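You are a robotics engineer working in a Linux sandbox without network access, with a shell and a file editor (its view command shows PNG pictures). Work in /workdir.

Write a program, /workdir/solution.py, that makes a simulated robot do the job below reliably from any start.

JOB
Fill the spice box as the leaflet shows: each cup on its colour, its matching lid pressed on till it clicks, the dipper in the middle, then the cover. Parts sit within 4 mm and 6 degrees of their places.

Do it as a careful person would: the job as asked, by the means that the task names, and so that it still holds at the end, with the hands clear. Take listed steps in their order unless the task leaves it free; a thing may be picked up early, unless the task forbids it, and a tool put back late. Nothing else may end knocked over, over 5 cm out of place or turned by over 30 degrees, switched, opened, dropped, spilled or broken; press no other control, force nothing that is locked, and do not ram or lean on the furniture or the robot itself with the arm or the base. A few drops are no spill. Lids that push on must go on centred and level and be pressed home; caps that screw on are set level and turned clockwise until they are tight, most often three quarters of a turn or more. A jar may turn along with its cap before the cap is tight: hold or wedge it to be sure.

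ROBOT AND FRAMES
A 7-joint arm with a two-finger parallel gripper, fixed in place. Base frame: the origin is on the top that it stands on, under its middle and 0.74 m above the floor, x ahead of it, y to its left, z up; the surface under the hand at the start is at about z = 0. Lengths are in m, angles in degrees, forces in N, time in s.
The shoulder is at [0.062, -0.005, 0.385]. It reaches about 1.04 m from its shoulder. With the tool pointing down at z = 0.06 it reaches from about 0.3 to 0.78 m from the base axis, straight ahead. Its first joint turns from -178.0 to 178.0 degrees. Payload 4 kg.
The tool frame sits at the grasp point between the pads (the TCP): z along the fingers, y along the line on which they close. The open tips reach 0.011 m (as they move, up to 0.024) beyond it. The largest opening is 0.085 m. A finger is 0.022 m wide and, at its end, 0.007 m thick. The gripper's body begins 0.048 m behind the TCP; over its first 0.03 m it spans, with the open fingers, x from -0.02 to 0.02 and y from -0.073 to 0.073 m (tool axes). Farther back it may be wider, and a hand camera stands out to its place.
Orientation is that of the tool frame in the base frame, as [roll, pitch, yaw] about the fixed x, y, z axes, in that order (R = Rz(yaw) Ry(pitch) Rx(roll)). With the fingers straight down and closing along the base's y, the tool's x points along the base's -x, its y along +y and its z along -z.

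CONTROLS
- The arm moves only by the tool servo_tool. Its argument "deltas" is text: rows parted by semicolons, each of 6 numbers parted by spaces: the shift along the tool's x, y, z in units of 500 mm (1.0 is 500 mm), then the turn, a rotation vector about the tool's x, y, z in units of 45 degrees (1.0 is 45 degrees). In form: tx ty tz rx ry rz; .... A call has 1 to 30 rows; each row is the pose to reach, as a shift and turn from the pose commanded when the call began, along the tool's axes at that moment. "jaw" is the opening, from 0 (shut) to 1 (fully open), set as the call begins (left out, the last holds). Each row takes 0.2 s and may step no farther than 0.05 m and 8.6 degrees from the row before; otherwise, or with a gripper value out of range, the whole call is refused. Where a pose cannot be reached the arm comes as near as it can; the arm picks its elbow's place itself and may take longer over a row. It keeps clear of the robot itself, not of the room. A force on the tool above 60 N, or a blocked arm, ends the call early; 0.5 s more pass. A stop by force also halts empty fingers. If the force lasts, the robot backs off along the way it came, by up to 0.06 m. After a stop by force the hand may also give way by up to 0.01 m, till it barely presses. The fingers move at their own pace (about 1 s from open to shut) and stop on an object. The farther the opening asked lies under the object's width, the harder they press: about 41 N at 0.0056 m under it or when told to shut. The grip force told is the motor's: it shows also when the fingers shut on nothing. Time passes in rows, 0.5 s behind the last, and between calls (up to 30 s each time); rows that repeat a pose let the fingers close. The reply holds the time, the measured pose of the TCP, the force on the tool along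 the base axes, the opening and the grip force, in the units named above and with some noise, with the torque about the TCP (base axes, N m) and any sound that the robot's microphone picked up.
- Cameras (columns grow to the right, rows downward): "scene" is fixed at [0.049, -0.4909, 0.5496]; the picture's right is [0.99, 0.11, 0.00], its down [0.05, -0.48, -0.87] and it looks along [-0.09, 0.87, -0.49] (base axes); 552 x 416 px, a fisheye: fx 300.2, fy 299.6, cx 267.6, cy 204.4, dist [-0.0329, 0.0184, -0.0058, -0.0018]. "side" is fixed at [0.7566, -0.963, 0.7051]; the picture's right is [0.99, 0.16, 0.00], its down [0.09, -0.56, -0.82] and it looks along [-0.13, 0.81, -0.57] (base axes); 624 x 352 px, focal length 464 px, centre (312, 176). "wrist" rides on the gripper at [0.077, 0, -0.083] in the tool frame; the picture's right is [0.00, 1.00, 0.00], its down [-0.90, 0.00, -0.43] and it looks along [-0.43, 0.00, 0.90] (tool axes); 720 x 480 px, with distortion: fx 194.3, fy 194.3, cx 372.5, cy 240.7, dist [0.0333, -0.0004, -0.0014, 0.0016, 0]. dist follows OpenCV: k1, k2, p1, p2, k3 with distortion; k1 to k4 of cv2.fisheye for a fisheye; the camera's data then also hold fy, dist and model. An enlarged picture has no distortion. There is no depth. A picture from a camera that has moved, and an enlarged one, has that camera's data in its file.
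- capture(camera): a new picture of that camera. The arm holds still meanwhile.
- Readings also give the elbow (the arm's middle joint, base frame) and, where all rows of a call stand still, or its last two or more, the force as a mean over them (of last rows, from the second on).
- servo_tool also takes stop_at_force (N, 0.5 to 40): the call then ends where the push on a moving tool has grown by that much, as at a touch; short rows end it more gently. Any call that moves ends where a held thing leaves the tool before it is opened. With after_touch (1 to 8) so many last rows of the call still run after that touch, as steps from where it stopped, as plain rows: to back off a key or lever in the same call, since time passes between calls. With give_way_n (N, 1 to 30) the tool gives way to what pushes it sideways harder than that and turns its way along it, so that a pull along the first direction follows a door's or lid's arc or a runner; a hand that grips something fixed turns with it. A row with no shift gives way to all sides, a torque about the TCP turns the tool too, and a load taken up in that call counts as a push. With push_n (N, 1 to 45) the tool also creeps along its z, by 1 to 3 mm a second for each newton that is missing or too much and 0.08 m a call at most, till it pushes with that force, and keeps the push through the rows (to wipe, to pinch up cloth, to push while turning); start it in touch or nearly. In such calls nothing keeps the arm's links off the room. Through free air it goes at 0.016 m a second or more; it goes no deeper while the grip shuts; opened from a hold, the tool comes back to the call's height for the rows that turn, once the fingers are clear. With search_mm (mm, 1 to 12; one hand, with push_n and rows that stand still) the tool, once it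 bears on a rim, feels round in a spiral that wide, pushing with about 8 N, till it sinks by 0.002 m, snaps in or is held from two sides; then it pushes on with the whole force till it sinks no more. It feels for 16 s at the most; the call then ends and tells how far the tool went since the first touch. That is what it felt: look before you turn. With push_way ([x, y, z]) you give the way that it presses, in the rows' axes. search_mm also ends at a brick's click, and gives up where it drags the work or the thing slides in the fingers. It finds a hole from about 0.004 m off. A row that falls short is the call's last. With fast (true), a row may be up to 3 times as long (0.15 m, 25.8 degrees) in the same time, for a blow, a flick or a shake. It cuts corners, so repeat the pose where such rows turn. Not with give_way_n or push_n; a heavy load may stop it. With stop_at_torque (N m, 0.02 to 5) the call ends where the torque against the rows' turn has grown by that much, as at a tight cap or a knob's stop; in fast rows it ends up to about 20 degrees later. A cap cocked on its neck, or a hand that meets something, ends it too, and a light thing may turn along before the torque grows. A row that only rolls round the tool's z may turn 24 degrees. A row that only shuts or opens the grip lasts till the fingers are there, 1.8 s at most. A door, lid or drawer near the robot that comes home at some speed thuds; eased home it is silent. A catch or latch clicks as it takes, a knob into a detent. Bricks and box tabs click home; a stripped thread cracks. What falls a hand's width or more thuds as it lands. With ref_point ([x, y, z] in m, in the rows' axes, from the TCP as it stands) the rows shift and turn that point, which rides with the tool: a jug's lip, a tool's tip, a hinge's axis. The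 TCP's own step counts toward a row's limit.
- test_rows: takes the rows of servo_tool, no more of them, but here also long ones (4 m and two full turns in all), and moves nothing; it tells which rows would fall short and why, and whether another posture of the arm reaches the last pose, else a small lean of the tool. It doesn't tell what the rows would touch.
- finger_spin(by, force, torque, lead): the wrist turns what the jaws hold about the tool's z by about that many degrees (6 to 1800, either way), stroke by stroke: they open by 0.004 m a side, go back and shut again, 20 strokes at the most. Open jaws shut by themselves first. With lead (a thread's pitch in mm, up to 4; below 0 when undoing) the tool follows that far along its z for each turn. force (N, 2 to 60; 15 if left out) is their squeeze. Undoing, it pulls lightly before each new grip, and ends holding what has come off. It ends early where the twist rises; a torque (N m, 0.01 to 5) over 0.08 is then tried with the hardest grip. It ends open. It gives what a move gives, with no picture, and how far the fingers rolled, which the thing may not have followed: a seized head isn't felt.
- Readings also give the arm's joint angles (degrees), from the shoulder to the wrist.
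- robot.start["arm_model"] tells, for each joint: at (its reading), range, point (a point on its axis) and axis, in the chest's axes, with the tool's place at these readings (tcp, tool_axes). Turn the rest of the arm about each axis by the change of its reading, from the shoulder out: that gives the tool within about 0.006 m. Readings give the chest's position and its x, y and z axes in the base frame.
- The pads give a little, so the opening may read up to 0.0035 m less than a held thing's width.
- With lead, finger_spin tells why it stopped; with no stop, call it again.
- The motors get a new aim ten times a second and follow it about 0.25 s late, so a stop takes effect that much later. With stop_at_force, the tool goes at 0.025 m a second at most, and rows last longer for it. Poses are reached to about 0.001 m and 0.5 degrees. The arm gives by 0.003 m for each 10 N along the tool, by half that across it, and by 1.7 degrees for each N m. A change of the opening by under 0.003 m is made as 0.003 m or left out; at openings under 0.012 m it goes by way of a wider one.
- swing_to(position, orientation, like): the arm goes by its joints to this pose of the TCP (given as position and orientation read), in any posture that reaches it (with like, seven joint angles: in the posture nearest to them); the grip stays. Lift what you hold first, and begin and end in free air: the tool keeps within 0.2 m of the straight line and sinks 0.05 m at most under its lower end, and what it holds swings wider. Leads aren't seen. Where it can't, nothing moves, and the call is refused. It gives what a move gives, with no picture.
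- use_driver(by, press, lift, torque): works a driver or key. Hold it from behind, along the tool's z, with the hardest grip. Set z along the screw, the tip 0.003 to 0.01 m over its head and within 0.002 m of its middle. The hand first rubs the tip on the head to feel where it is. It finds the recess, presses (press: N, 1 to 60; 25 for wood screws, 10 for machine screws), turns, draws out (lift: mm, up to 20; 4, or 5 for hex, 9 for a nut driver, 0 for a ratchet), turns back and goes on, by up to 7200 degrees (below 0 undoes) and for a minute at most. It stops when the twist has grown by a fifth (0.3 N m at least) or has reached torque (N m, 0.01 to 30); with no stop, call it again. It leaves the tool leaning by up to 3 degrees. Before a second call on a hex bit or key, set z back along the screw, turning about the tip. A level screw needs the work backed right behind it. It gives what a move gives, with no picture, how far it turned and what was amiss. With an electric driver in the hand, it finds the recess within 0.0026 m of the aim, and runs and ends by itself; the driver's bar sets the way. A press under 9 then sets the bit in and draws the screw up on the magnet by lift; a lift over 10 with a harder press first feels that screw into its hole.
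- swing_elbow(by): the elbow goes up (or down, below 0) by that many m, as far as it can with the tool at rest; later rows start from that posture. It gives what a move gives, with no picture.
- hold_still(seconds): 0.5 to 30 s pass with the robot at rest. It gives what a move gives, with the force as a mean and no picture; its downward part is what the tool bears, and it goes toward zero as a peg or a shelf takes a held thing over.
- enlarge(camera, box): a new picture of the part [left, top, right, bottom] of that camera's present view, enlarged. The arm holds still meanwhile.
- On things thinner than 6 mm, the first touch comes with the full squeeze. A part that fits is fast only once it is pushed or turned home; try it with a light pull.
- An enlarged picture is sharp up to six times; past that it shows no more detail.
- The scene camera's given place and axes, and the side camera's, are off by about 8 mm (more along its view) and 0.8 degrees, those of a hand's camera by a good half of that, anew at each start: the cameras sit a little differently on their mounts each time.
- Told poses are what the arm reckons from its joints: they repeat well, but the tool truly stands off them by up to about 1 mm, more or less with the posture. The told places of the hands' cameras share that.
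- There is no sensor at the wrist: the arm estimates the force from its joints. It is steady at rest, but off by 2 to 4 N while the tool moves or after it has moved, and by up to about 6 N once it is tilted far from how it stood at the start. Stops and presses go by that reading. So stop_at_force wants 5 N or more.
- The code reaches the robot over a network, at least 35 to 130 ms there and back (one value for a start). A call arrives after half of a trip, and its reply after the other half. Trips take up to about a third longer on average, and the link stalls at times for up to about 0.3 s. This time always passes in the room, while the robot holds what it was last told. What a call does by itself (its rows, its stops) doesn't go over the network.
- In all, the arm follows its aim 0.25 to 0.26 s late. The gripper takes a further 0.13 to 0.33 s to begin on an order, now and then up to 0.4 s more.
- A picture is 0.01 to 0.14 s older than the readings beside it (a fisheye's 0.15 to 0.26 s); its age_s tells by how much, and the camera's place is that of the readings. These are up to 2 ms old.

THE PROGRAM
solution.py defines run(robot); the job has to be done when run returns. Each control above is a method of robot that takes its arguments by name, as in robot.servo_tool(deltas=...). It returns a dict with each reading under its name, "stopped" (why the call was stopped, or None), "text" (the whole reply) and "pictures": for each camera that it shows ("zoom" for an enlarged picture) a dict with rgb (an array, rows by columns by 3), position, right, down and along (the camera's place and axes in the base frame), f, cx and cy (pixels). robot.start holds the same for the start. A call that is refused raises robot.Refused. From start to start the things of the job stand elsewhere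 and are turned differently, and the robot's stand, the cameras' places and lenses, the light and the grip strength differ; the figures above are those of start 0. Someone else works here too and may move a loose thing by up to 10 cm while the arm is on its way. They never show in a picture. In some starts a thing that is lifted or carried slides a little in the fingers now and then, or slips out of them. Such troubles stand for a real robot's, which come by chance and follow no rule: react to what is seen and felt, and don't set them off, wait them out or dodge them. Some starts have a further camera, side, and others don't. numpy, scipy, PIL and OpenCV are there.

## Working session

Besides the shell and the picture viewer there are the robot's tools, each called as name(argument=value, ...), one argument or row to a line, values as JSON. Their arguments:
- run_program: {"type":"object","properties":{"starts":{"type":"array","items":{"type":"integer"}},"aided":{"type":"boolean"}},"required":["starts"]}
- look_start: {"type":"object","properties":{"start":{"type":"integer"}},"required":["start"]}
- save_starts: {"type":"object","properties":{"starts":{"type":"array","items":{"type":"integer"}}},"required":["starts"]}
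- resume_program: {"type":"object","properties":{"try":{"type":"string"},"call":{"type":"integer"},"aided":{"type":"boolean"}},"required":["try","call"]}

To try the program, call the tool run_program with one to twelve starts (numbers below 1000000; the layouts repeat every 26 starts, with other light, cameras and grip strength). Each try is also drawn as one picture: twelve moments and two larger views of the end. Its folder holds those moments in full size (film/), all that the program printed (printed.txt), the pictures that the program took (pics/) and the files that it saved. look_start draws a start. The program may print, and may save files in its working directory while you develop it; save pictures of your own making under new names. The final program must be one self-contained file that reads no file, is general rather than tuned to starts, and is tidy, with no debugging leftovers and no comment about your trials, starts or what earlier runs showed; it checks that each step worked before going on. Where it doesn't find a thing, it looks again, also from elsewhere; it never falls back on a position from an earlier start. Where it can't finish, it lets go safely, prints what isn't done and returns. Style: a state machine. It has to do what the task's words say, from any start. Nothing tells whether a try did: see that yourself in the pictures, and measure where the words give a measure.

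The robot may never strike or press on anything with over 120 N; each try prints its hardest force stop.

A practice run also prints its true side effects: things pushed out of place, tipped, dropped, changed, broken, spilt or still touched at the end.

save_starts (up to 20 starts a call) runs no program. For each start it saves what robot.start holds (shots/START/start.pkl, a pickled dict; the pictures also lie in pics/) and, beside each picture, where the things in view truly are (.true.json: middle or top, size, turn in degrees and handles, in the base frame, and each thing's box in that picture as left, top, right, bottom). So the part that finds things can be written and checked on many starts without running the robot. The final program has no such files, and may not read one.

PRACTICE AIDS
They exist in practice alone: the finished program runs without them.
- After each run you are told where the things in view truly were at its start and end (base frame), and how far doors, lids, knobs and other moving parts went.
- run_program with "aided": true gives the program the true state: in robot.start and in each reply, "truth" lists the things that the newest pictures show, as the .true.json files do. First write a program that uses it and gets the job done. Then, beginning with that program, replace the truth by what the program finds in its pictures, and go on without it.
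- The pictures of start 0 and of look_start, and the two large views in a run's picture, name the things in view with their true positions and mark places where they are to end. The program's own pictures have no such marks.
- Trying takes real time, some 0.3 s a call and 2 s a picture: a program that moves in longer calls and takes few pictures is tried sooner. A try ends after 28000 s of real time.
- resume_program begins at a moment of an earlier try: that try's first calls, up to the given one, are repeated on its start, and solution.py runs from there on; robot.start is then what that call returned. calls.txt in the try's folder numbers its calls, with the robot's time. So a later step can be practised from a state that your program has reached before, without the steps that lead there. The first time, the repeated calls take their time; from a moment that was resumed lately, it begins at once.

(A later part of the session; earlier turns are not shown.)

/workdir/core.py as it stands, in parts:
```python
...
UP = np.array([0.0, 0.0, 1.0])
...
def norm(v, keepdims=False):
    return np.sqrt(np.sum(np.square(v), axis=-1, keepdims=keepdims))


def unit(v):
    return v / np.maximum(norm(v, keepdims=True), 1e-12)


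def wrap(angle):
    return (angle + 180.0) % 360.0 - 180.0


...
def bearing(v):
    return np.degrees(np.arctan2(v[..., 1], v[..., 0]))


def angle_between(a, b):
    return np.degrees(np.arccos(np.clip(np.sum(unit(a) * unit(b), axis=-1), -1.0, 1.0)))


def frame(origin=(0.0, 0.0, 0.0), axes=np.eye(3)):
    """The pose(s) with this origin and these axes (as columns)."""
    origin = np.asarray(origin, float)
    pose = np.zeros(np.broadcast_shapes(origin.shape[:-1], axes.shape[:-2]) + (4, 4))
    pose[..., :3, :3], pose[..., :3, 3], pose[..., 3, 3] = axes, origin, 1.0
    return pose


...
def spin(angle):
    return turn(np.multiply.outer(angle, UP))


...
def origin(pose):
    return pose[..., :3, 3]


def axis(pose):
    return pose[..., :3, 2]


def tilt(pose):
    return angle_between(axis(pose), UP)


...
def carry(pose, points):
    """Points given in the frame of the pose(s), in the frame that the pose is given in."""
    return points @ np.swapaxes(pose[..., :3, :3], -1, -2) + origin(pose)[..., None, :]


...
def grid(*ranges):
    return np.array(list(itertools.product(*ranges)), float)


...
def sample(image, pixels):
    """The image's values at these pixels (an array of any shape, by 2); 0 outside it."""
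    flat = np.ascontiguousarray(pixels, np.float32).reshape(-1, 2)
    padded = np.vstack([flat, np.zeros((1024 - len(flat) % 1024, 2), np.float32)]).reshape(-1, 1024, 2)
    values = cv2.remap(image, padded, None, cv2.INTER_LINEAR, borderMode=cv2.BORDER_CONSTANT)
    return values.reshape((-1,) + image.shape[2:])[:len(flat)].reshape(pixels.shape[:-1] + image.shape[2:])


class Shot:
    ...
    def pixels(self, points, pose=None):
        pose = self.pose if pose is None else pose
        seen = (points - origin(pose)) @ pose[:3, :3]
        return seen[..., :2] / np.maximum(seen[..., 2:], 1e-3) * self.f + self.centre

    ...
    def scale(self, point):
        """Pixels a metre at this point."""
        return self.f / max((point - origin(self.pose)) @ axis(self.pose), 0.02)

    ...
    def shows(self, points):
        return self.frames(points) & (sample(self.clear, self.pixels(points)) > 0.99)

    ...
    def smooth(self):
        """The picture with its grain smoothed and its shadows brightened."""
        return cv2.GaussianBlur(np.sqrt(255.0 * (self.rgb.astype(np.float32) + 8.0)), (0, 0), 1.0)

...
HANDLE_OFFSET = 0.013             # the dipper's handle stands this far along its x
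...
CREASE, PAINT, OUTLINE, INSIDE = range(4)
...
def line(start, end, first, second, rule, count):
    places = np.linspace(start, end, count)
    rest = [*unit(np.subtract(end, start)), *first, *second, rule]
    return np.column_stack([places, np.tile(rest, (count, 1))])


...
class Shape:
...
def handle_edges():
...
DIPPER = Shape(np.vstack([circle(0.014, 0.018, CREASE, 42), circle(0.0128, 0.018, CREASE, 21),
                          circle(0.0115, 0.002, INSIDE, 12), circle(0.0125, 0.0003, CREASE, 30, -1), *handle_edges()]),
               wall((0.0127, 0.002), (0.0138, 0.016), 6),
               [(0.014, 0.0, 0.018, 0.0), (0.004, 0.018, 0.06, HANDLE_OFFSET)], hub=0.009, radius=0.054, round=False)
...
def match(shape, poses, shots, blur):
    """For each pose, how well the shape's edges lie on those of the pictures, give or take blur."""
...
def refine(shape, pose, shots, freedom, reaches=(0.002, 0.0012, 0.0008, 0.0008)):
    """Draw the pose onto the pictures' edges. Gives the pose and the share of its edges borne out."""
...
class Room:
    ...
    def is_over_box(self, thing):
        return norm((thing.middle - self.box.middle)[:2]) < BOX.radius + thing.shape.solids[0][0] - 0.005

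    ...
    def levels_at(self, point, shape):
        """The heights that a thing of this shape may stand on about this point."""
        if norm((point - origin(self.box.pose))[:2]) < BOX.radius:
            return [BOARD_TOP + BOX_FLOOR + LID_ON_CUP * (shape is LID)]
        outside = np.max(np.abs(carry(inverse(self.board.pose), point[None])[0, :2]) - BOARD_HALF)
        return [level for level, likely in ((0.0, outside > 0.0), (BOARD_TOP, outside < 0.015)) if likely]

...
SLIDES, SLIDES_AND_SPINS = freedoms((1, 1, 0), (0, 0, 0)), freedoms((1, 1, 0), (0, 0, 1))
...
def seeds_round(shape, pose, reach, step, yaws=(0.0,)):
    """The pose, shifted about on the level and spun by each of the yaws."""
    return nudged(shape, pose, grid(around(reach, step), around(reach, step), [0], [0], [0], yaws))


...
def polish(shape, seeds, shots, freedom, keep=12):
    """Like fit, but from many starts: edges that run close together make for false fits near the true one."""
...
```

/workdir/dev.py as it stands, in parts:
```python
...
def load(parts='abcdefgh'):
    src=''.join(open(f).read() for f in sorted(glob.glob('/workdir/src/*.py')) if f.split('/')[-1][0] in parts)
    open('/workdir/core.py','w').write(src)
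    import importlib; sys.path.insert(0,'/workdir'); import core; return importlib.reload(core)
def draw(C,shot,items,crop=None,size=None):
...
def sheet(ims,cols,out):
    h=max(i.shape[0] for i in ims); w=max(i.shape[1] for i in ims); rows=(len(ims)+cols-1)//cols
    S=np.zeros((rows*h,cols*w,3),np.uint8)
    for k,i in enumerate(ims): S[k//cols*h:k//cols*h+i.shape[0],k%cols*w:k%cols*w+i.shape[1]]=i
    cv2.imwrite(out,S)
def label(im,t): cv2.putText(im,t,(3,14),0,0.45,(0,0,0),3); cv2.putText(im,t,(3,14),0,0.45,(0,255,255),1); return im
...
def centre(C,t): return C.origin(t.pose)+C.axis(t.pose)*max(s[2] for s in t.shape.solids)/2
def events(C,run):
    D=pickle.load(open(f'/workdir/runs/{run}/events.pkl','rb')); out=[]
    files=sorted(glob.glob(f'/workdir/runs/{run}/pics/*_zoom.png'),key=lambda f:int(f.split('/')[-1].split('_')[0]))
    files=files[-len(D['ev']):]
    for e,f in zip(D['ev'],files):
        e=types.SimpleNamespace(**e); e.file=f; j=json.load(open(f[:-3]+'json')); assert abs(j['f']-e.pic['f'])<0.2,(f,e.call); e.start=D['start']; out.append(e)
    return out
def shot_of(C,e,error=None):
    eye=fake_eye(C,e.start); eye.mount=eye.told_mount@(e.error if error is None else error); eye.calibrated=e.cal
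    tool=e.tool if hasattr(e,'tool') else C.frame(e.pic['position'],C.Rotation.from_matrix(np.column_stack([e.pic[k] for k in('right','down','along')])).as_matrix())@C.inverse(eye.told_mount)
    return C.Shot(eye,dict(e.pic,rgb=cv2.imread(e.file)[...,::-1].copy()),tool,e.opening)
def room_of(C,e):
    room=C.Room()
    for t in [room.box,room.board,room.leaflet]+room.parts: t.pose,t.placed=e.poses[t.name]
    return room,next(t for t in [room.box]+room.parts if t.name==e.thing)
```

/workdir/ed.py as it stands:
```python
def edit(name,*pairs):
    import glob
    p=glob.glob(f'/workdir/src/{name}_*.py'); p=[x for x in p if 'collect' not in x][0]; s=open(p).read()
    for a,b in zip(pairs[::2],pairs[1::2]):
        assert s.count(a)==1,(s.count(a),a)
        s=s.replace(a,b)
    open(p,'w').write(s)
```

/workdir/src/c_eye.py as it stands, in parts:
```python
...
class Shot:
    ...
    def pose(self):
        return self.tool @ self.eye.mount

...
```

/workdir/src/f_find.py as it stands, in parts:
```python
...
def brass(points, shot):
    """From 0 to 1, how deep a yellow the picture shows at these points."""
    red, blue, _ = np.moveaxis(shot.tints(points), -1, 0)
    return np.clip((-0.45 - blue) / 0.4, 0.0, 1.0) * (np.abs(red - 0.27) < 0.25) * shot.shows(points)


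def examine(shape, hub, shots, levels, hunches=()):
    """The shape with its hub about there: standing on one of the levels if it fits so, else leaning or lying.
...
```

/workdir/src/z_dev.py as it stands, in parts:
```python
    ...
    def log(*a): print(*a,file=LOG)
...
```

```bash
cd /workdir; f(){ grep -v 'J#' runs/016_start$1/log.txt | awk '/\[dipper\]/{p=1} p' | head -$2 | cut -c1-190; }; echo == 2; f 2 75
```

```text
== 2
#189 1626s t=381 APPROACH [dipper]
      plan_grasp w2 lean 24 pick twist -24 lean [ -0. -24.   0.]
      examine 1 [808.6 333.4   0. ] t0.0 y-83 share 0.70
      dipper [808.6 333.4   0. ] t0.0 y-83.1 ERR [-0.4 -0.6 -0. ] t0 y-84.0 
#193 1647s t=389 APPROACH [dipper]
      plan_grasp w2 lean 24 pick twist -19 lean [ -0. -24.   0.]
      examine 2 [808.6 333.4   0. ] t0.0 y-83 share 0.74
      dipper [808.6 333.4   0. ] t0.0 y-83.1 ERR [-0.4 -0.6  0. ] t0 y-84.0 
#195 1658s t=392 APPROACH [dipper]
      plan_grasp w2 lean 24 pick twist -19 lean [ -0. -24.   0.]
      dipper [808.6 333.4   0. ] t0.0 y-83.1 ERR [-0.4 -0.6  0. ] t0 y-84.0 
#195 1659s t=392 GRIP [dipper]
      #196 [788.5 317.1 100.7] F [-0.8, 1.7, 0.7] op 20.5 0.0 
      #197 [802.7 319.   69. ] F [-1.4, 0.2, 1.5] op 19.8 0.0 8.0
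      #198 [802.7 319.1  69.2] F [-1.4, 0.4, 1.6] op 2.6 35.5 
#198 1679s t=400 CARRY_OVER [dipper]
      plan_landing [413.4 -13.8  24. ] stopover False twist -61
#201 1708s t=408 ALIGN [dipper]
      fit [413.5 -13.6  12. ] t0.0 y-136 share 0.72
      find_held [412.7 -13.7 101.4] t1.0 y-134 share 0.62 slid [-0.   0.8  1.7] turn [ 0.6 -0.7 -0.2]
      plan_landing [413.5 -13.6  24. ] stopover False twist -64
#204 1724s t=411 SET_DOWN [dipper]
      #205 [399.2 -17.3  93.1] F [-1.6, 0.5, 1.8] op 2.6 35.7 8.0 stopped in row 12: the force on the tool changed by as much as was ask
      short -1.3 lateral [ 0.1 -0.7]
#205 1737s t=414 RELEASE [dipper]
      #206 [399.2 -17.3  93. ] F [-1.6, 0.7, 1.4] op 12.8 0.1 
      #207 [379.7   5.1 156.9] F [-1.1, 0.6, -0.2] op 12.8 0.0 
      #208 [380.    4.7 156.5] F [-1.3, 0.9, 0.3] op 12.8 0.1 
      #209 [396.4 -28.3 152.2] F [-0.1, 0.5, 0.6] op 85.1 0.0 
#210 1765s t=423 CHECK [dipper]
      examine 1 [413.7 -14.9  24. ] t0.0 y12 share 0.54
      fit [413.3 -13.4  12. ] t0.0 y-135 share 0.70
   !! Trouble('it does not sit as it should')
#213 1791s t=431 RECOVER [dipper]
#213 1791s t=431 CHOOSE_PART [dipper]
#213 1791s t=431 APPROACH [dipper]
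      plan_grasp w2 lean 18 pick twist -62 lean [-0. 18.  0.]
      examine 1 [414.1 -14.3  24. ] t0.0 y-171 share 0.55
      dipper [414.1 -14.3  24. ] t0.0 y-171.4 ERR [ 0.1  0.7 -0. ] t0 y-136.0 
#216 1806s t=435 APPROACH [dipper]
      plan_grasp w2 lean 18 pick twist -63 lean [-0. 18.  0.]
      examine 2 [414.1 -14.3  24. ] t0.0 y164 share 0.50
      dipper [414.1 -14.3  24. ] t0.0 y163.9 ERR [0.1 0.7 0. ] t0 y-136.0 
#218 1823s t=440 APPROACH [dipper]
      plan_grasp w2 lean 6 pick twist -110 lean [-0. -6.  0.]
      examine 2 [413.7 -14.3  24. ] t0.0 y-106 share 0.54
      dipper [413.7 -14.3  24. ] t0.0 y-105.9 ERR [-0.3  0.7 -0. ] t0 y-136.0 
#220 1840s t=446 APPROACH [dipper]
      plan_grasp w2 lean 12 pick twist -10 lean [-0. 12.  0.]
      dipper [413.7 -14.3  24. ] t0.0 y-105.9 ERR [-0.3  0.7 -0. ] t0 y-136.0 
#220 1840s t=446 GRIP [dipper]
      #221 [420.3 -30.2 126.7] F [-1.3, 0.8, 0.1] op 19.8 0.0 
      #222 [412.6 -27.5  92.5] F [-2.5, 1.2, 1.1] op 19.8 0.1 8.0
      #223 [413.1 -27.7  92.9] F [-1.4, 1.3, 0.6] op 2.6 35.7 
#223 1872s t=456 CARRY_OVER [dipper]
      plan_landing [413.3 -13.4  24. ] stopover False twist -35
#225 1885s t=459 ALIGN [dipper]
      fit [413.5 -13.6  12. ] t0.0 y-136 share 0.70
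      find_held [411.4 -12.2 102.9] t2.5 y-136 share 0.60 slid [-5.6  0.8  1.3] turn [0.5 2.4 0.9]
      plan_landing [413.5 -13.6  24. ] stopover False twist -34
#228 1898s t=462 SET_DOWN [dipper]
      #229 [411.  -29.   92.2] F [-1.2, 1.6, 0.9] op 2.6 36.0 8.0 stopped in row 11: the force on the tool changed by as much as was ask
      short 0.1 lateral [ 0.  -0.3]
#229 1910s t=465 RELEASE [dipper]
      #230 [410.8 -28.1  92. ] F [-0.6, 0.3, 0.4] op 12.8 0.1 
      #231 [423.4 -41.  160.3] F [-0.7, 0.6, -0.1] op 12.8 0.0 
      #232 [396.4 -28.5 151.4] F [-0.7, 0.3, 0.5] op 85.1 0.0 
#233 1930s t=471 CHECK [dipper]
      examine 1 [414.2 -14.2  24. ] t0.0 y12 share 0.56
      fit [413.8 -13.8  12. ] t0.0 y-135 share 0.66
   !! Trouble('it does not sit as it should')
#235 1946s t=476 RECOVER [dipper]
#235 1946s t=476 CHOOSE_PART [dipper]
#235 1946s t=476 APPROACH [dipper]
      plan_grasp w2 lean 18 pick twist -62 lean [-0. 18.  0.]
```

```bash
cd /workdir && f(){ grep -v 'J#' runs/016_start$1/log.txt | awk '/\[dipper\]/{p=1} p' | head -$2 | cut -c1-190; }; echo == 9; f 9 78; echo == 10; f 10 48
```

```text
== 9
#188 1704s t=386 APPROACH [dipper]
      plan_grasp w2 lean 6 pick twist 15 lean [-0. -6.  0.]
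      examine 1 [ 748.8 -203.    12. ] t0.0 y90 share 0.65
      dipper [ 748.8 -203.    12. ] t0.0 y90.1 ERR [-1.2 -1.  -0. ] t0 y90.0 
#190 1722s t=391 APPROACH [dipper]
      plan_grasp w2 lean 6 pick twist 16 lean [-0. -6.  0.]
      examine 2 [ 748.7 -203.3   12. ] t0.0 y90 share 0.65
      dipper [ 748.7 -203.3   12. ] t0.0 y89.5 ERR [-1.3 -1.3 -0. ] t0 y90.0 
#192 1740s t=396 APPROACH [dipper]
      plan_grasp w2 lean 6 pick twist 16 lean [-0. -6.  0.]
      dipper [ 748.7 -203.3   12. ] t0.0 y89.5 ERR [-1.3 -1.3 -0. ] t0 y90.0 
#192 1740s t=396 GRIP [dipper]
      #193 [ 743.9 -190.1  113.7] F [1.0, 0.3, -0.6] op 20.0 0.0 
      #194 [ 746.7 -189.6   79.5] F [1.2, -0.3, -0.6] op 20.0 0.0 8.0
      #195 [ 747.4 -190.6   79.4] F [1.0, -0.4, -0.3] op 2.2 27.8 
#195 1760s t=404 CARRY_OVER [dipper]
      plan_landing [ 274.9 -334.5   24. ] stopover False twist 59
#198 1787s t=412 ALIGN [dipper]
      fit [ 275.6 -333.8   12. ] t0.0 y90 share 0.73
      find_held [ 274.6 -334.5  103.9] t0.7 y89 share 0.65 slid [-0.5 -0.5 -0.1] turn [-0.6  0.3 -0.7]
      plan_landing [ 275.6 -333.8   24. ] stopover False twist 60
#201 1802s t=414 SET_DOWN [dipper]
      #202 [ 274.4 -321.2   91.9] F [0.3, -0.3, 0.7] op 2.2 28.9 8.0 stopped in row 11: the force on the tool changed by as much as was ask
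      short 0.4 lateral [-0.1 -0.2]
#202 1813s t=417 RELEASE [dipper]
      #203 [ 274.5 -321.4   92. ] F [1.0, -0.9, -0.5] op 12.9 0.1 
      #204 [ 267.7 -321.9  161.8] F [0.0, 1.0, -0.5] op 12.9 0.0 
      #205 [ 276.6 -305.4  140. ] F [0.1, -0.1, -0.4] op 85.1 0.0 
#206 1833s t=423 CHECK [dipper]
      examine 1 [ 275.1 -332.8   24. ] t0.0 y-119 share 0.60
      fit [ 275.3 -333.6   12. ] t0.0 y89 share 0.68
   !! Trouble('it does not sit as it should')
#209 1852s t=430 RECOVER [dipper]
#209 1852s t=430 CHOOSE_PART [dipper]
#209 1852s t=430 APPROACH [dipper]
      plan_grasp w2 lean 12 pick twist 36 lean [ -0. -12.   0.]
      examine 1 [ 274.9 -333.1   24. ] t0.0 y54 share 0.55
      dipper [ 274.9 -333.1   24. ] t0.0 y54.0 ERR [-2.1 -0.1 -0. ] t0 y89.0 
#211 1861s t=433 APPROACH [dipper]
      plan_grasp w2 lean 18 pick twist 26 lean [ -0. -18.   0.]
      examine 2 [ 275. -333.   24.] t0.0 y28 share 0.62
      dipper [ 275. -333.   24.] t0.0 y28.0 ERR [-2. -0. -0.] t0 y89.0 
#213 1880s t=438 APPROACH [dipper]
      plan_grasp w2 lean 12 pick twist -6 lean [-0. 12.  0.]
      examine 2 [ 275.1 -333.    24. ] t0.0 y-18 share 0.62
      dipper [ 275.1 -333.    24. ] t0.0 y-17.7 ERR [-1.9 -0.  -0. ] t0 y89.0 
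#215 1895s t=443 APPROACH [dipper]
      plan_grasp w2 lean 12 pick twist -45 lean [-0. 12.  0.]
      dipper [ 275.1 -333.    24. ] t0.0 y-17.7 ERR [-1.9 -0.  -0. ] t0 y89.0 
#215 1896s t=443 GRIP [dipper]
      #216 [ 283.9 -347.   126.3] F [0.8, -0.6, -0.8] op 20.0 0.0 
      #217 [ 286.8 -340.3   92. ] F [1.1, -0.4, 0.1] op 20.0 0.1 8.0
      #218 [ 286.5 -340.    92.1] F [1.0, -0.4, 0.6] op 0.0 27.3 
   !! Trouble('the jaws did not shut on it as they should')
#218 1924s t=452 RECOVER [dipper]
#220 1932s t=455 CHOOSE_PART [dipper]
#220 1932s t=455 APPROACH [dipper]
      plan_grasp w2 lean 18 pick twist -65 lean [ -0. -18.   0.]
      examine 1 [ 276.2 -332.5   24. ] t0.0 y-164 share 0.58
      dipper [ 276.2 -332.5   24. ] t0.0 y-164.4 ERR [-0.8  0.5 -0. ] t0 y89.0 
#222 1945s t=459 APPROACH [dipper]
      plan_grasp w2 lean 12 pick twist -13 lean [-0. 12.  0.]
      examine 2 [ 275.  -331.9   24. ] t0.0 y124 share 0.52
      dipper [ 275.  -331.9   24. ] t0.0 y123.6 ERR [-2.   1.1 -0. ] t0 y89.0 
#225 1970s t=467 APPROACH [dipper]
      plan_grasp w8 lean 12 pick twist 1 lean [-0. 12.  0.]
      dipper [ 275.  -331.9   24. ] t0.0 y123.6 ERR [-2.   1.1 -0. ] t0 y89.0 
#225 1971s t=467 GRIP [dipper]
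      #226 [ 274.1 -329.6  126.8] F [0.2, -0.6, 0.7] op 25.9 0.0 
      #227 [ 269.7 -323.8   92.2] F [0.5, -0.4, 0.3] op 25.9 0.1 8.0
      #228 [ 272.  -322.8   92.1] F [3.4, 1.4, -0.3] op 8.1 33.6 
#228 1996s t=476 CARRY_OVER [dipper]
      plan_landing [ 275.3 -333.6   24. ] stopover False twist -30
#230 2010s t=480 ALIGN [dipper]
      fit [ 275.3 -333.9   12. ] t0.0 y89 share 0.71
      find_held [ 274.9 -362.1   99.4] t27.4 y91 share 0.27 slid [ 1.4 -0.5 15.7] turn [-1.7 27.4 -1.5]
   !! Trouble('it is not to be seen in the fingers')
#232 2015s t=480 RECOVER [dipper]
== 10
#198 1791s t=410 APPROACH [dipper]
      plan_grasp w28 lean 90 pick twist 11 lean [-0. -6.  0.]
      examine 1 [228.  691.9  16.1] t87.2 y73 share 0.69
      dipper [228.  691.9  16.1] t87.2 y73.0 ERR [-1.1  0.8  2.6] t87 y89.0 
#201 1812s t=416 APPROACH [dipper]
      plan_grasp w28 lean 96 pick twist 12 lean [-0.  -8.8  0. ]
      examine 2 [228.  691.6  14. ] t88.2 y65 share 0.75
      dipper [228.  691.6  14. ] t88.2 y64.6 ERR [-1.2  0.5 -0.1] t87 y89.0 
#203 1831s t=421 APPROACH [dipper]
      plan_grasp w28 lean 96 pick twist 12 lean [-0.  -7.8  0. ]
      dipper [228.  691.6  14. ] t88.2 y64.6 ERR [-1.2  0.5 -0.1] t87 y89.0 
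#203 1832s t=421 GRIP [dipper]
      #204 [229.3 699.8  68. ] F [0.6, -1.6, -0.3] op 46.0 0.0 
      #205 [229.1 704.5  32.8] F [1.9, -0.9, -1.3] op 46.0 0.0 8.0
      #206 [229.3 704.6  33. ] F [1.6, -1.2, -1.5] op 28.1 29.1 
#206 1854s t=430 CARRY_OVER [dipper]
      plan_landing [219.3 544.2  28.4] stopover True twist 152
#209 1884s t=437 ALIGN [dipper]
      find_held [221.  544.9 100.1] t87.4 y-104 share 0.65 slid [-2.2  0.4  2.2] turn [2.1 0.9 1.5]
      plan_landing [219.3 544.2  28.1] stopover True twist 153
#211 1895s t=439 SET_DOWN [dipper]
      #212 [208.7 534.7  45.3] F [1.0, -1.3, 5.7] op 28.1 29.0 8.0
   !! Trouble('it met nothing to stand on')
#212 1910s t=442 RECOVER [dipper]
      find_held [219.9 544.7 115.9] t87.8 y-106 share 0.66 slid [-0.1 -0.1  0.2] turn [-0.4 -0.4 -0.5]
#215 1926s t=446 CARRY_OVER [dipper]
      plan_landing [219.3 544.2  28.3] stopover True twist 152
#217 1935s t=449 ALIGN [dipper]
      find_held [219.4 544.3 102.2] t87.7 y-121 share 0.65 slid [-0.1 -0.3  0.1] turn [-0.7 -0.1  0. ]
      plan_landing [219.3 544.2  28.3] stopover True twist 152
#219 1946s t=451 SET_DOWN [dipper]
      #220 [208.2 534.5  45. ] F [2.0, -1.2, 3.4] op 28.1 29.1 8.0
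   !! Trouble('it met nothing to stand on')
#220 1960s t=454 RECOVER [dipper]
      find_held [219.  544.3 116.9] t87.9 y-116 share 0.65 slid [-0.1  0.1  0.1] turn [ 0.2 -0.1 -0.1]
#222 1970s t=456 CARRY_OVER [dipper]
      plan_landing [219.3 544.2  28.3] stopover True twist 152
#224 1978s t=458 ALIGN [dipper]
      find_held [219.7 543.6 102.4] t87.8 y-117 share 0.66 slid [ 0.1 -0.  -0.1] turn [ 0.   0.1 -0. ]
      plan_landing [219.3 544.2  28.3] stopover True twist 152
#226 1988s t=461 SET_DOWN [dipper]
      #227 [208.  534.5  45. ] F [1.2, -4.1, 3.7] op 28.1 29.8 8.0
   !! Trouble('it met nothing to stand on')
#227 2002s t=464 RECOVER [dipper]
      find_held [219.1 544.7 117.3] t87.9 y-106 share 0.64 slid [-0.1  0.2  0. ] turn [0.5 0.  0.1]
#229 2011s t=466 CARRY_OVER [dipper]
      plan_landing [219.3 544.2  28.3] stopover True twist 152
#231 2020s t=468 ALIGN [dipper]
```

```bash
cd /workdir && grep 'J#21[0-9] \|J#220' runs/016_start10/log.txt | cut -c1-260; cat > t29.py <<'E'
from dev import *
C=load(); ims=[]
for run,calls in [(a.split(':')[0],[int(x) for x in a.split(':')[1].split(',')]) for a in sys.argv[1:]]:
    for e in events(C,run):
        if e.call in calls:
            s=shot_of(C,e); room,th=room_of(C,e)
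            ims.append(label(draw(C,s,[(th.shape,th.pose,(255,0,255))] if th.pose is not None else [],crop=(th.middle+[0,0,0.015],0.05),size=400),f'{run} #{e.call} {e.state}'))
sheet(ims,3,'v/a.png')
E
python3 t29.py 016_start2:210,216,218 016_start9:206,211,213 && echo ok
```

```text
        J#211  [53.2, 68.6, -41.6, 72.4, 40.5, 61.0, 126.5] elbow 0.54 twist 152
        J#212  [53.5, 70.5, -40.8, 72.1, 41.3, 59.3, 126.3] elbow 0.53 twist 153
        J#213  [52.2, 62.4, -44.3, 71.6, 37.2, 67.7, 127.8] elbow 0.58 twist 153
        J#214 swing_elbow [65.8, 54.9, -13.2, 72.4, 8.2, 60.6, 146.6] elbow 0.63 twist 153 out of reach, approached as far as the arm can: row 1
        J#216  [65.7, 54.7, -13.4, 72.3, 8.3, 61.1, 146.5] elbow 0.63 twist 153
        J#217  [65.8, 56.1, -13.4, 72.8, 8.7, 59.2, 146.3] elbow 0.62 twist 153
        J#219  [66.5, 61.4, -11.9, 73.4, 8.7, 53.3, 146.7] elbow 0.59 twist 152
        J#220  [66.4, 63.6, -11.9, 73.0, 9.3, 51.4, 146.5] elbow 0.57 twist 153
ok
```

View /workdir/v/a.png

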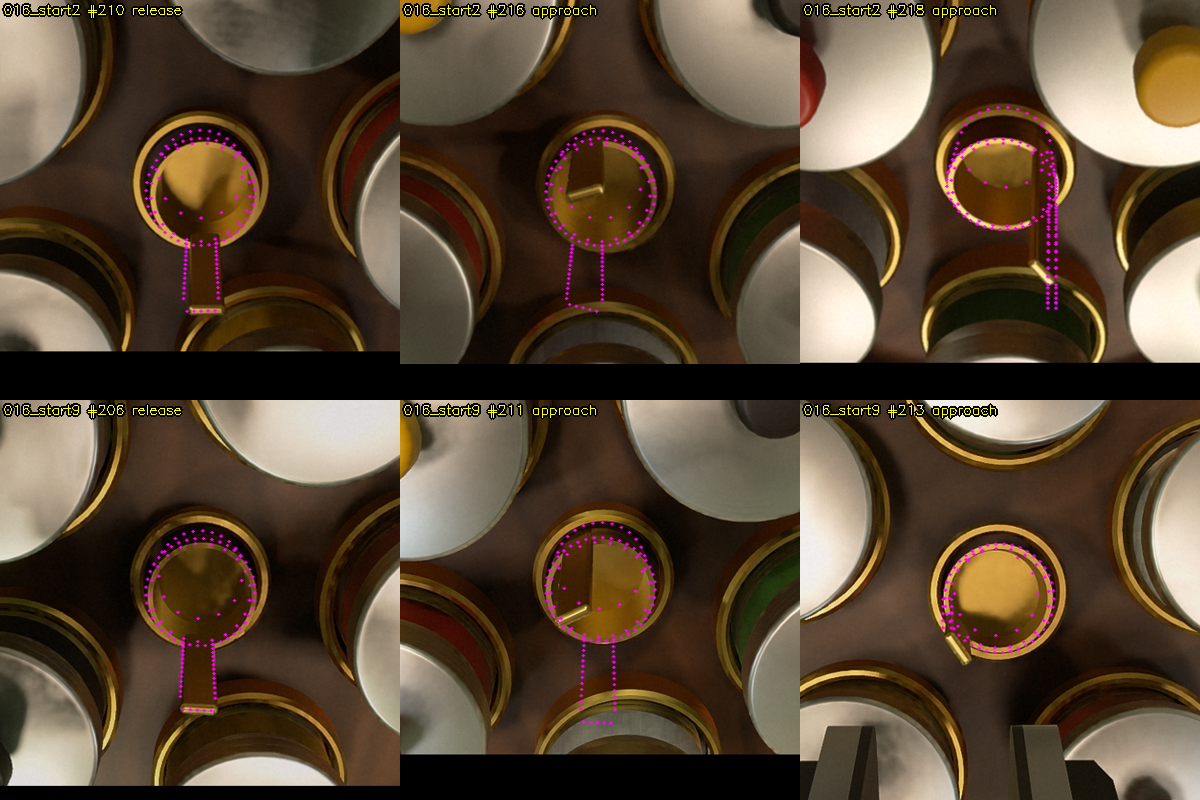

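```bash
cd /workdir && cat > dset.py <<'E'
from dev import *
def dipper_set(C,pattern=('011','012','016','017','018','019')):
    out=[]
    for run in sorted(r.split('/')[-1] for p in pattern for r in glob.glob(f'/workdir/runs/{p}_*')):
        try: ev=events(C,run)
        except Exception as x: continue
        prev=None; k=0
        for e in ev:
            t=e.truth.get('brass dipper') if hasattr(e,'truth') else None
            if not t or t['call']<e.call or e.poses['dipper'][0] is None: prev=None; continue
            if not((e.thing=='dipper' and e.state in('approach','release')) or e.state=='inspect'): prev=None; continue
            room,_=room_of(C,e); d=room.dipper
            if C.norm(centre(C,d)-t['centre'])>0.012: prev=None; continue
            k+=1
            if k>9: break
            out.append(types.SimpleNamespace(run=run,e=e,t=t,room=room,prev=prev if e.state=='approach' else None,inbox=room.is_over_box(d)))
            prev=e if e.state=='approach' else None
    return out
E
cat > t30.py <<'E'
from dset import *
C=load(); S=dipper_set(C); print(len(S),sum(s.inbox for s in S),sum(s.t['tilt']>10 for s in S))
ims=[]
for s in [s for s in S if s.t['tilt']<10 and (s.inbox or s.e.call%2)][::2][:35]:
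    sh=shot_of(C,s.e); d=s.room.dipper
    ims.append(label(draw(C,sh,[],crop=(d.middle+[0,0,0.02],0.036),size=190),f'{s.run[1:3]}/{s.run[9:]} #{s.e.call} {s.e.state[:3]}'))
sheet(ims,7,'v/a.png')
E
python3 t30.py
```

```text
108 31 43
```

View /workdir/v/a.png

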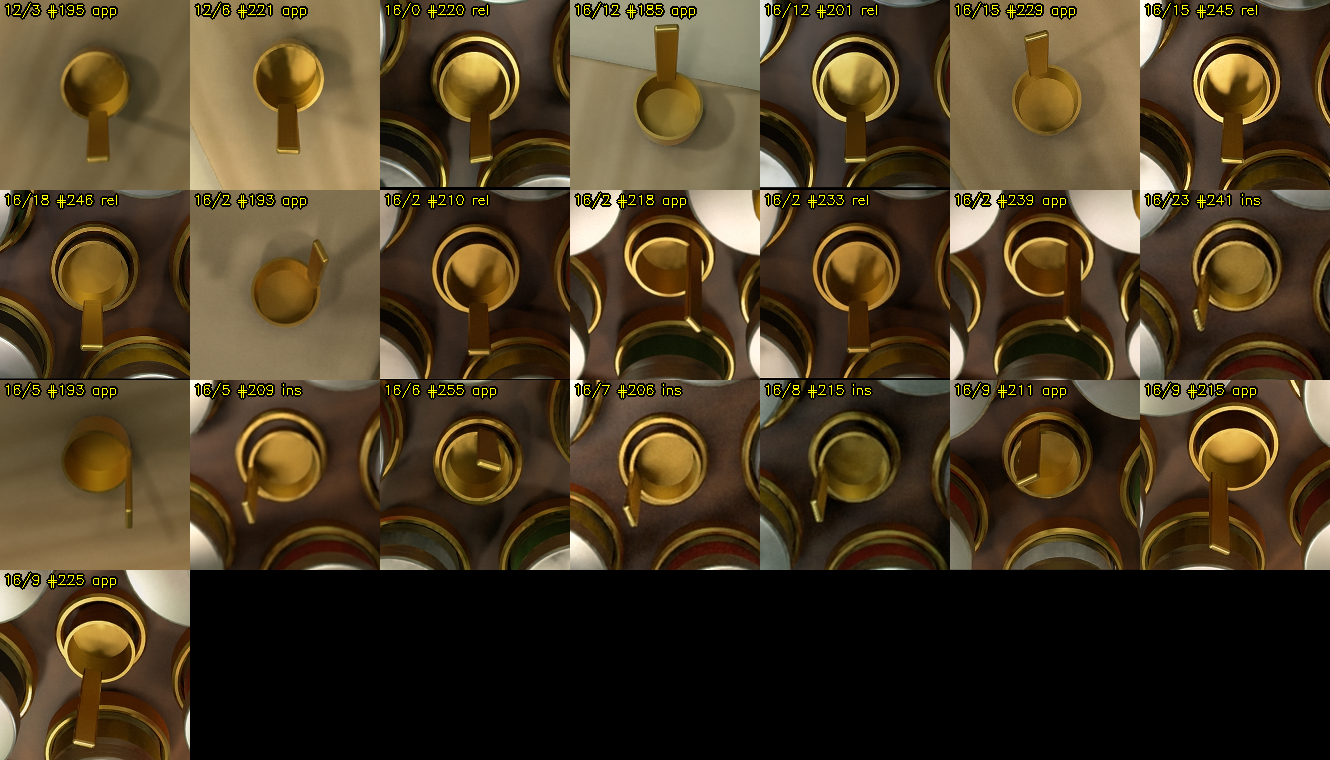

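```bash
cd /workdir && cat > t31.py <<'E'
from dset import *
C=load(); S=[s for s in dipper_set(C) if s.t['tilt']<10]; np.set_printoptions(precision=2,suppress=True,linewidth=200)
t0=time.time(); bad=0; E=[]
for s in S:
    sh=shot_of(C,s.e); d=s.room.dipper; lv=s.room.levels_at(d.middle,C.DIPPER)
    for shots in [[sh]]+([[shot_of(C,s.prev),sh]] if s.prev else []):
        p,share=C.examine(C.DIPPER,d.middle,shots,lv)
        dy=C.wrap(C.bearing(p[:3,0])-s.t['yaw']); E.append((dy,len(shots),share))
        if abs(dy)>4 or C.tilt(p)>1:
            bad+=1; q,raw=C.refine(C.DIPPER,C.frame(C.origin(p),C.spin(s.t['yaw'])[:3,:3]),shots,C.SLIDES_AND_SPINS)
            h=lambda p:np.mean([C.brass(C.carry(p,C.grid([C.HANDLE_OFFSET],[-0.001,0.001],np.linspace(0.025,0.058,12))),x) for x in shots])
            print(s.run,s.e.call,s.e.state,len(shots),'box' if s.inbox else '','dy %.0f tilt %.0f share %.2f brass %.2f | true: dy %.0f raw %.2f brass %.2f'%(dy,C.tilt(p),share,h(p),C.wrap(C.bearing(q[:3,0])-s.t['yaw']),raw,h(q)))
E=np.array(E); ok=np.abs(E[:,0])<=4
print(bad,'of',len(E),'sd',E[ok,0].std(),'share',np.percentile(E[ok,2],[0,10,50]),time.time()-t0)
E
python3 t31.py
```

```text
016_start0 222 inspect 1 box dy 5 tilt 0 share 0.47 brass 0.96 | true: dy 5 raw 0.47 brass 0.96
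016_start15 247 inspect 1 box dy 4 tilt 0 share 0.56 brass 0.95 | true: dy 2 raw 0.57 brass 0.90
016_start18 248 inspect 1 box dy -149 tilt 0 share 0.59 brass 1.00 | true: dy 0 raw 0.59 brass 0.92
016_start2 210 release 1 box dy 148 tilt 0 share 0.54 brass 1.00 | true: dy -0 raw 0.60 brass 0.25
016_start2 216 approach 1 box dy -35 tilt 0 share 0.55 brass 1.00 | true: dy -1 raw 0.60 brass 0.08
016_start2 218 approach 1 box dy 27 tilt 0 share 0.44 brass 0.61 | true: dy -1 raw 0.56 brass 0.29
016_start2 218 approach 2 box dy -60 tilt 0 share 0.50 brass 0.72 | true: dy -1 raw 0.62 brass 0.17
016_start2 220 approach 1 box dy 34 tilt 0 share 0.58 brass 1.00 | true: dy -1 raw 0.61 brass 0.08
016_start2 220 approach 2 box dy 30 tilt 0 share 0.54 brass 0.79 | true: dy -1 raw 0.63 brass 0.20
016_start2 233 release 1 box dy 148 tilt 0 share 0.56 brass 1.00 | true: dy 0 raw 0.62 brass 0.17
016_start2 237 approach 1 box dy -35 tilt 0 share 0.56 brass 1.00 | true: dy -0 raw 0.61 brass 0.21
016_start2 239 approach 2 box dy 28 tilt 0 share 0.53 brass 0.85 | true: dy -0 raw 0.62 brass 0.24
016_start23 241 inspect 1 box dy -27 tilt 0 share 0.59 brass 0.90 | true: dy 1 raw 0.58 brass 0.95
016_start6 249 release 1 box dy -161 tilt 0 share 0.59 brass 1.00 | true: dy -1 raw 0.66 brass 0.93
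016_start9 192 approach 1  dy -30 tilt 0 share 0.62 brass 1.00 | true: dy -2 raw 0.68 brass 0.66
016_start9 206 release 1 box dy 152 tilt 0 share 0.60 brass 1.00 | true: dy -0 raw 0.65 brass 0.71
016_start9 211 approach 1 box dy -35 tilt 0 share 0.55 brass 1.00 | true: dy -0 raw 0.58 brass 0.29
016_start9 213 approach 2 box dy -61 tilt 0 share 0.62 brass 0.97 | true: dy -0 raw 0.66 brass 0.55
016_start9 215 approach 2 box dy -107 tilt 0 share 0.62 brass 0.84 | true: dy 1 raw 0.70 brass 0.62
016_start9 222 approach 1 box dy 107 tilt 0 share 0.58 brass 1.00 | true: dy -0 raw 0.64 brass 0.20
016_start9 222 approach 2 box dy 36 tilt 0 share 0.51 brass 0.76 | true: dy 1 raw 0.59 brass 0.39
016_start9 225 approach 2 box dy 35 tilt 0 share 0.52 brass 0.76 | true: dy 1 raw 0.59 brass 0.35
22 of 89 sd 1.2071738291544962 share [0.44 0.59 0.66] 119.49855494499207
```

```bash
cd /workdir && cat > t32.py <<'E'
from dset import *
C=load(); S=[s for s in dipper_set(C) if s.t['tilt']<10]; np.set_printoptions(precision=2,suppress=True,linewidth=200)
from core import *
def glint(poses,shot):
    top=carry(poses,grid([HANDLE_OFFSET],np.linspace(-0.003,0.003,5),[0.0597]))
    px=shot.pixels(top); along=unit(px[:,-1:]-px[:,:1]); across=along[...,::-1]*[1,-1]; mm=0.001*shot.scale(top.mean((0,1)))
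    g=shot.smooth.sum(-1)
    B=lambda p: np.log(sample(g,p)+1).mean(-1)
    best=np.full(len(poses),-9.)
    for o in (-0.8,-0.4,0,0.4,0.8):
        p=px+o*mm*across
        side=np.maximum(B(p+2.0*mm*across),B(p-2.0*mm*across))
        ends=np.maximum(B(p[:,-1:]+along*mm*np.array([[2.5],[3.5]])),B(p[:,:1]-along*mm*np.array([[2.5],[3.5]])))
        best=np.maximum(best,np.minimum(B(p)-side,B(p)-ends)*shot.shows(top).all(-1))
    return best
def hshape(n):
    e=[]
    for x in(-1,1):
        d=HANDLE_OFFSET+0.0009*x
        e.append(line((d,-0.003,0.0597),(d,0.003,0.0597),(x,0,0),UP,CREASE,n))
        e.append(line((HANDLE_OFFSET-0.0004,0.0039*x,0.0597),(HANDLE_OFFSET+0.0004,0.0039*x,0.0597),(0,x,0),UP,CREASE,n//3))
        e+=[line((d,0.0038*y,0.022),(d,0.0038*y,0.057),(x,0,0),(0,y,0),OUTLINE,13) for y in(-1,1)]
    return Shape(np.vstack(e),np.zeros((0,3)),[],hub=0.05,radius=0.02,round=False)
H=hshape(13); yaws=np.arange(-180,180,2.); R=[]
for s in S:
    sh=shot_of(C,s.e); d=s.room.dipper
    p=polish(DIPPER,seeds_round(DIPPER,frame([*s.t['centre'][:2],s.t['foot_top_z'][0]],spin(s.t['yaw'])[:3,:3]),0.002,0.001),[sh],SLIDES,4)[0]
    P=p@spin(yaws); near=np.abs(yaws)<=5; far=np.abs(yaws)>12
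    g=glint(P,sh); m=match(H,P,[sh],0.0003); c=m+g
    R.append([x[near].max() for x in(g,m,c)]+[x[far].max() for x in(g,m,c)])
    if R[-1][2]-R[-1][5]<0.15: print(s.run,s.e.call,s.inbox,np.array(R[-1]),yaws[c.argmax()])
R=np.array(R)
for k,n in enumerate(['glint','edges','both']): print(n,'true',np.percentile(R[:,k],[0,10,50]),'false',np.percentile(R[:,k+3],[50,90,100]),'margin',np.percentile(R[:,k]-R[:,k+3],[0,5,10,50]))
E
python3 t32.py
```

```text
glint true [-0.22 -0.03  0.21] false [0.1  0.32 0.42] margin [-0.25 -0.11 -0.06  0.09]
edges true [0.63 0.7  0.84] false [0.33 0.46 0.65] margin [0.15 0.2  0.31 0.5 ]
both true [0.48 0.83 1.04] false [0.38 0.55 0.73] margin [0.28 0.38 0.43 0.69]
```

```bash
cd /workdir && python3 - <<'E'
from ed import edit
edit('d',"""    edges = []
    for x in (-1, 1):
        depth = HANDLE_OFFSET + 0.0009 * x
        edges.append(line((depth, -0.003, 0.0597), (depth, 0.003, 0.0597), (x, 0, 0), UP, OUTLINE, 5))
        edges += [line((depth, 0.0038 * y, 0.022), (depth, 0.0038 * y, 0.057), (x, 0, 0), (0, y, 0), OUTLINE, 13)
                  for y in (-1, 1)]
    return edges
""","""    \"\"\"The edges of the dipper's handle, a flat upright bar. Its top end shines, and so counts for more.\"\"\"
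    edges = []
    for x, y in grid((-1, 1), (-1, 1)):
        corner = np.array([HANDLE_OFFSET + 0.0009 * x, 0.0038 * y, 0.0597])
        edges += [line(corner - 0.038 * UP, corner - 0.003 * UP, (x, 0, 0), (0, y, 0), OUTLINE, 13),
                  line(corner - [0.0, 0.0008 * y, 0.0], corner * [1, 0, 1], (x, 0, 0), UP, CREASE, 6),
                  line(corner - [0.0005 * x, 0.0, 0.0], corner - [0.0009 * x, 0.0, 0.0], (0, y, 0), UP, CREASE, 2)]
    return np.vstack(edges)
""","*handle_edges()]","handle_edges()]")
edit('f',"""            handle = carry(pose, grid([HANDLE_OFFSET], [-0.001, 0.001], np.linspace(0.025, 0.058, 12)))
            share *= 0.7 + 0.3 * np.mean([brass(handle, shot) for shot in shots])
""","""            face = carry(pose, grid([HANDLE_OFFSET], [-0.001, 0.001], np.linspace(0.025, 0.058, 12)))
            share *= (0.6 + 0.15 * np.mean([brass(face, shot) for shot in shots])
                      + 0.35 * match(HANDLE, pose[None], shots, 0.0003)[0])
""","(np.abs(red - 0.27) < 0.25)","(np.abs(red - 0.35) < 0.33)",
"hub=0.024, radius=0.012)\n","hub=0.024, radius=0.012)\nHANDLE = Shape(handle_edges(), np.zeros((0, 3)), [], hub=0.04, radius=0.025, round=False)\n")
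E
python3 t31.py; cat > t33.py <<'E'
from dset import *
C=load(); S=[s for s in dipper_set(C) if s.t['tilt']>=10]; np.set_printoptions(precision=1,suppress=True,linewidth=200)
E=[]
for s in S:
    sh=shot_of(C,s.e); d=s.room.dipper; lv=s.room.levels_at(d.middle,C.DIPPER)
    for shots in [[sh]]+([[shot_of(C,s.prev),sh]] if s.prev else []):
        d2=types.SimpleNamespace(shape=C.DIPPER); d2.pose,share=C.examine(C.DIPPER,d.middle,shots,lv)
        err=(centre(C,d2)-s.t['centre'])*1000; dt=C.tilt(d2.pose)-s.t['tilt']; E.append((C.norm(err),abs(dt),share))
        if C.norm(err)>3.5 or abs(dt)>6: print(s.run,s.e.call,len(shots),err,'dt %.0f share %.2f'%(dt,share))
print(len(E),np.percentile(E,[0,10,50,90],axis=0).T.round(2).tolist())
E
python3 t33.py
```

```text
0 of 89 sd 0.8322009691694479 share [0.53 0.6  0.7 ] 133.00456261634827
011_start6 209 1 [ 5.7 -6.4 -0.8] dt 5 share 0.63
011_start6 211 1 [ 6.8 -4.8 -2.4] dt 12 share 0.59
011_start6 217 1 [ 4.5 -6.7 -1.6] dt 9 share 0.60
012_start21 203 1 [ 0.3 -7.5  3.3] dt -5 share 0.66
012_start21 219 1 [ 0.3 -8.3  2.9] dt -4 share 0.68
012_start25 187 1 [-7.1  2.5 -1.2] dt 4 share 0.54
012_start25 189 1 [-1.  -2.6  2.5] dt 0 share 0.68
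016_start15 201 1 [-5.7  2.2  3.2] dt -8 share 0.66
016_start15 213 1 [ 5.3 -6.5 -0.1] dt 2 share 0.66
016_start6 212 1 [ 1.8  2.9 -0.9] dt 6 share 0.52
68 [[0.22, 0.89, 1.57, 7.13], [0.01, 0.09, 0.64, 3.72], [0.52, 0.6, 0.71, 0.8]]
```

```bash
cd /workdir && cat > t34.py <<'E'
from dev import *
C=load(); np.set_printoptions(precision=1,suppress=True,linewidth=200)
for e in events(C,'016_start10'):
    if 205<e.call<223:
        print(e.call,e.state,'goal tool',C.origin(e.goal@e.grasp[0])*1000,'tool',C.origin(e.tool)*1000,'grasp',C.origin(e.grasp[0])*1000,'truth',e.truth['brass dipper']['centre'],e.truth['brass dipper']['tilt'],'est',centre(C,room_of(C,e)[1])*1000, 'lean',C.angle_between(C.axis(e.goal@e.grasp[0]),-C.UP))
E
python3 t34.py; grep -h -A2 'SET_DOWN' runs/016_start*/log.txt | grep -o 'F \[.*\] op' | awk -F'[][,]' '{print int($4)}' | sort -n | uniq -c | tr '\n' ';'; echo; grep -h 'short .* lateral' runs/016_start*/log.txt | awk '{print int($2+10.5)-10}' | sort -n | uniq -c | tr '\n' ';'; echo; grep -v 'J#' runs/016_start6/log.txt | grep -A3 'SET_DOWN \[dipper' | cut -c1-150
```

```text
210 align goal tool [209.6 534.8  47.7] tool [209.7 535.  122.1] grasp [-18.9  -0.3  14. ] truth [0.198, 0.523, 0.104] 87 est [197.8 523.5 103.7] lean 7.754648383895659
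215 recover goal tool [208.2 534.   50.1] tool [208.7 534.2 138. ] grasp [-21.3   0.3  16. ] truth [0.197, 0.522, 0.12] 87 est [198.2 523.6 117.4] lean 7.802547826723212
218 align goal tool [208.1 533.7  50.4] tool [208.1 533.8 124.4] grasp [-21.5   0.2  16.2] truth [0.196, 0.521, 0.106] 87 est [197.8 523.3 103.5] lean 7.802547826723212
222 recover goal tool [208.  533.7  50.5] tool [207.7 533.7 139.2] grasp [-21.6  -0.2  16.3] truth [0.196, 0.521, 0.121] 87 est [197.5 523.2 118.2] lean 7.902515181613788
      1 -5;      1 -4;      3 -3;      4 -2;      8 -1;     53 0;     57 1;     18 2;      8 3;      4 4;      1 5;
      1 -4;      1 -3;      2 -2;      5 -1;     60 0;     24 1;     54 2;      2 3;
#206 1801s t=433 SET_DOWN [dipper]
      #207 [564.6 238.8  42.7] F [-1.2, 1.9, 1.3] op 26.9 25.0 8.0 stopped in row 14: the force on the tool changed by as much as was ask
      short -2.9 lateral [0.2 0.1]
#207 1817s t=436 RELEASE [dipper]
--
#225 1980s t=486 SET_DOWN [dipper]
      #226 [504.8 193.   44.1] F [0.4, 0.9, 1.5] op 26.9 25.0 8.0 stopped in row 12: the force on the tool changed by as much as was ask
      short 0.1 lateral [0.3 0.1]
#226 1995s t=489 RELEASE [dipper]
--
#244 2138s t=536 SET_DOWN [dipper]
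      #245 [399.7  -8.5  91.6] F [-0.4, 1.3, 1.4] op 2.4 36.7 8.0 stopped in row 12: the force on the tool changed by as much as was ask
      short -0.0 lateral [ 0.7 -1. ]
#245 2151s t=539 RELEASE [dipper]
```

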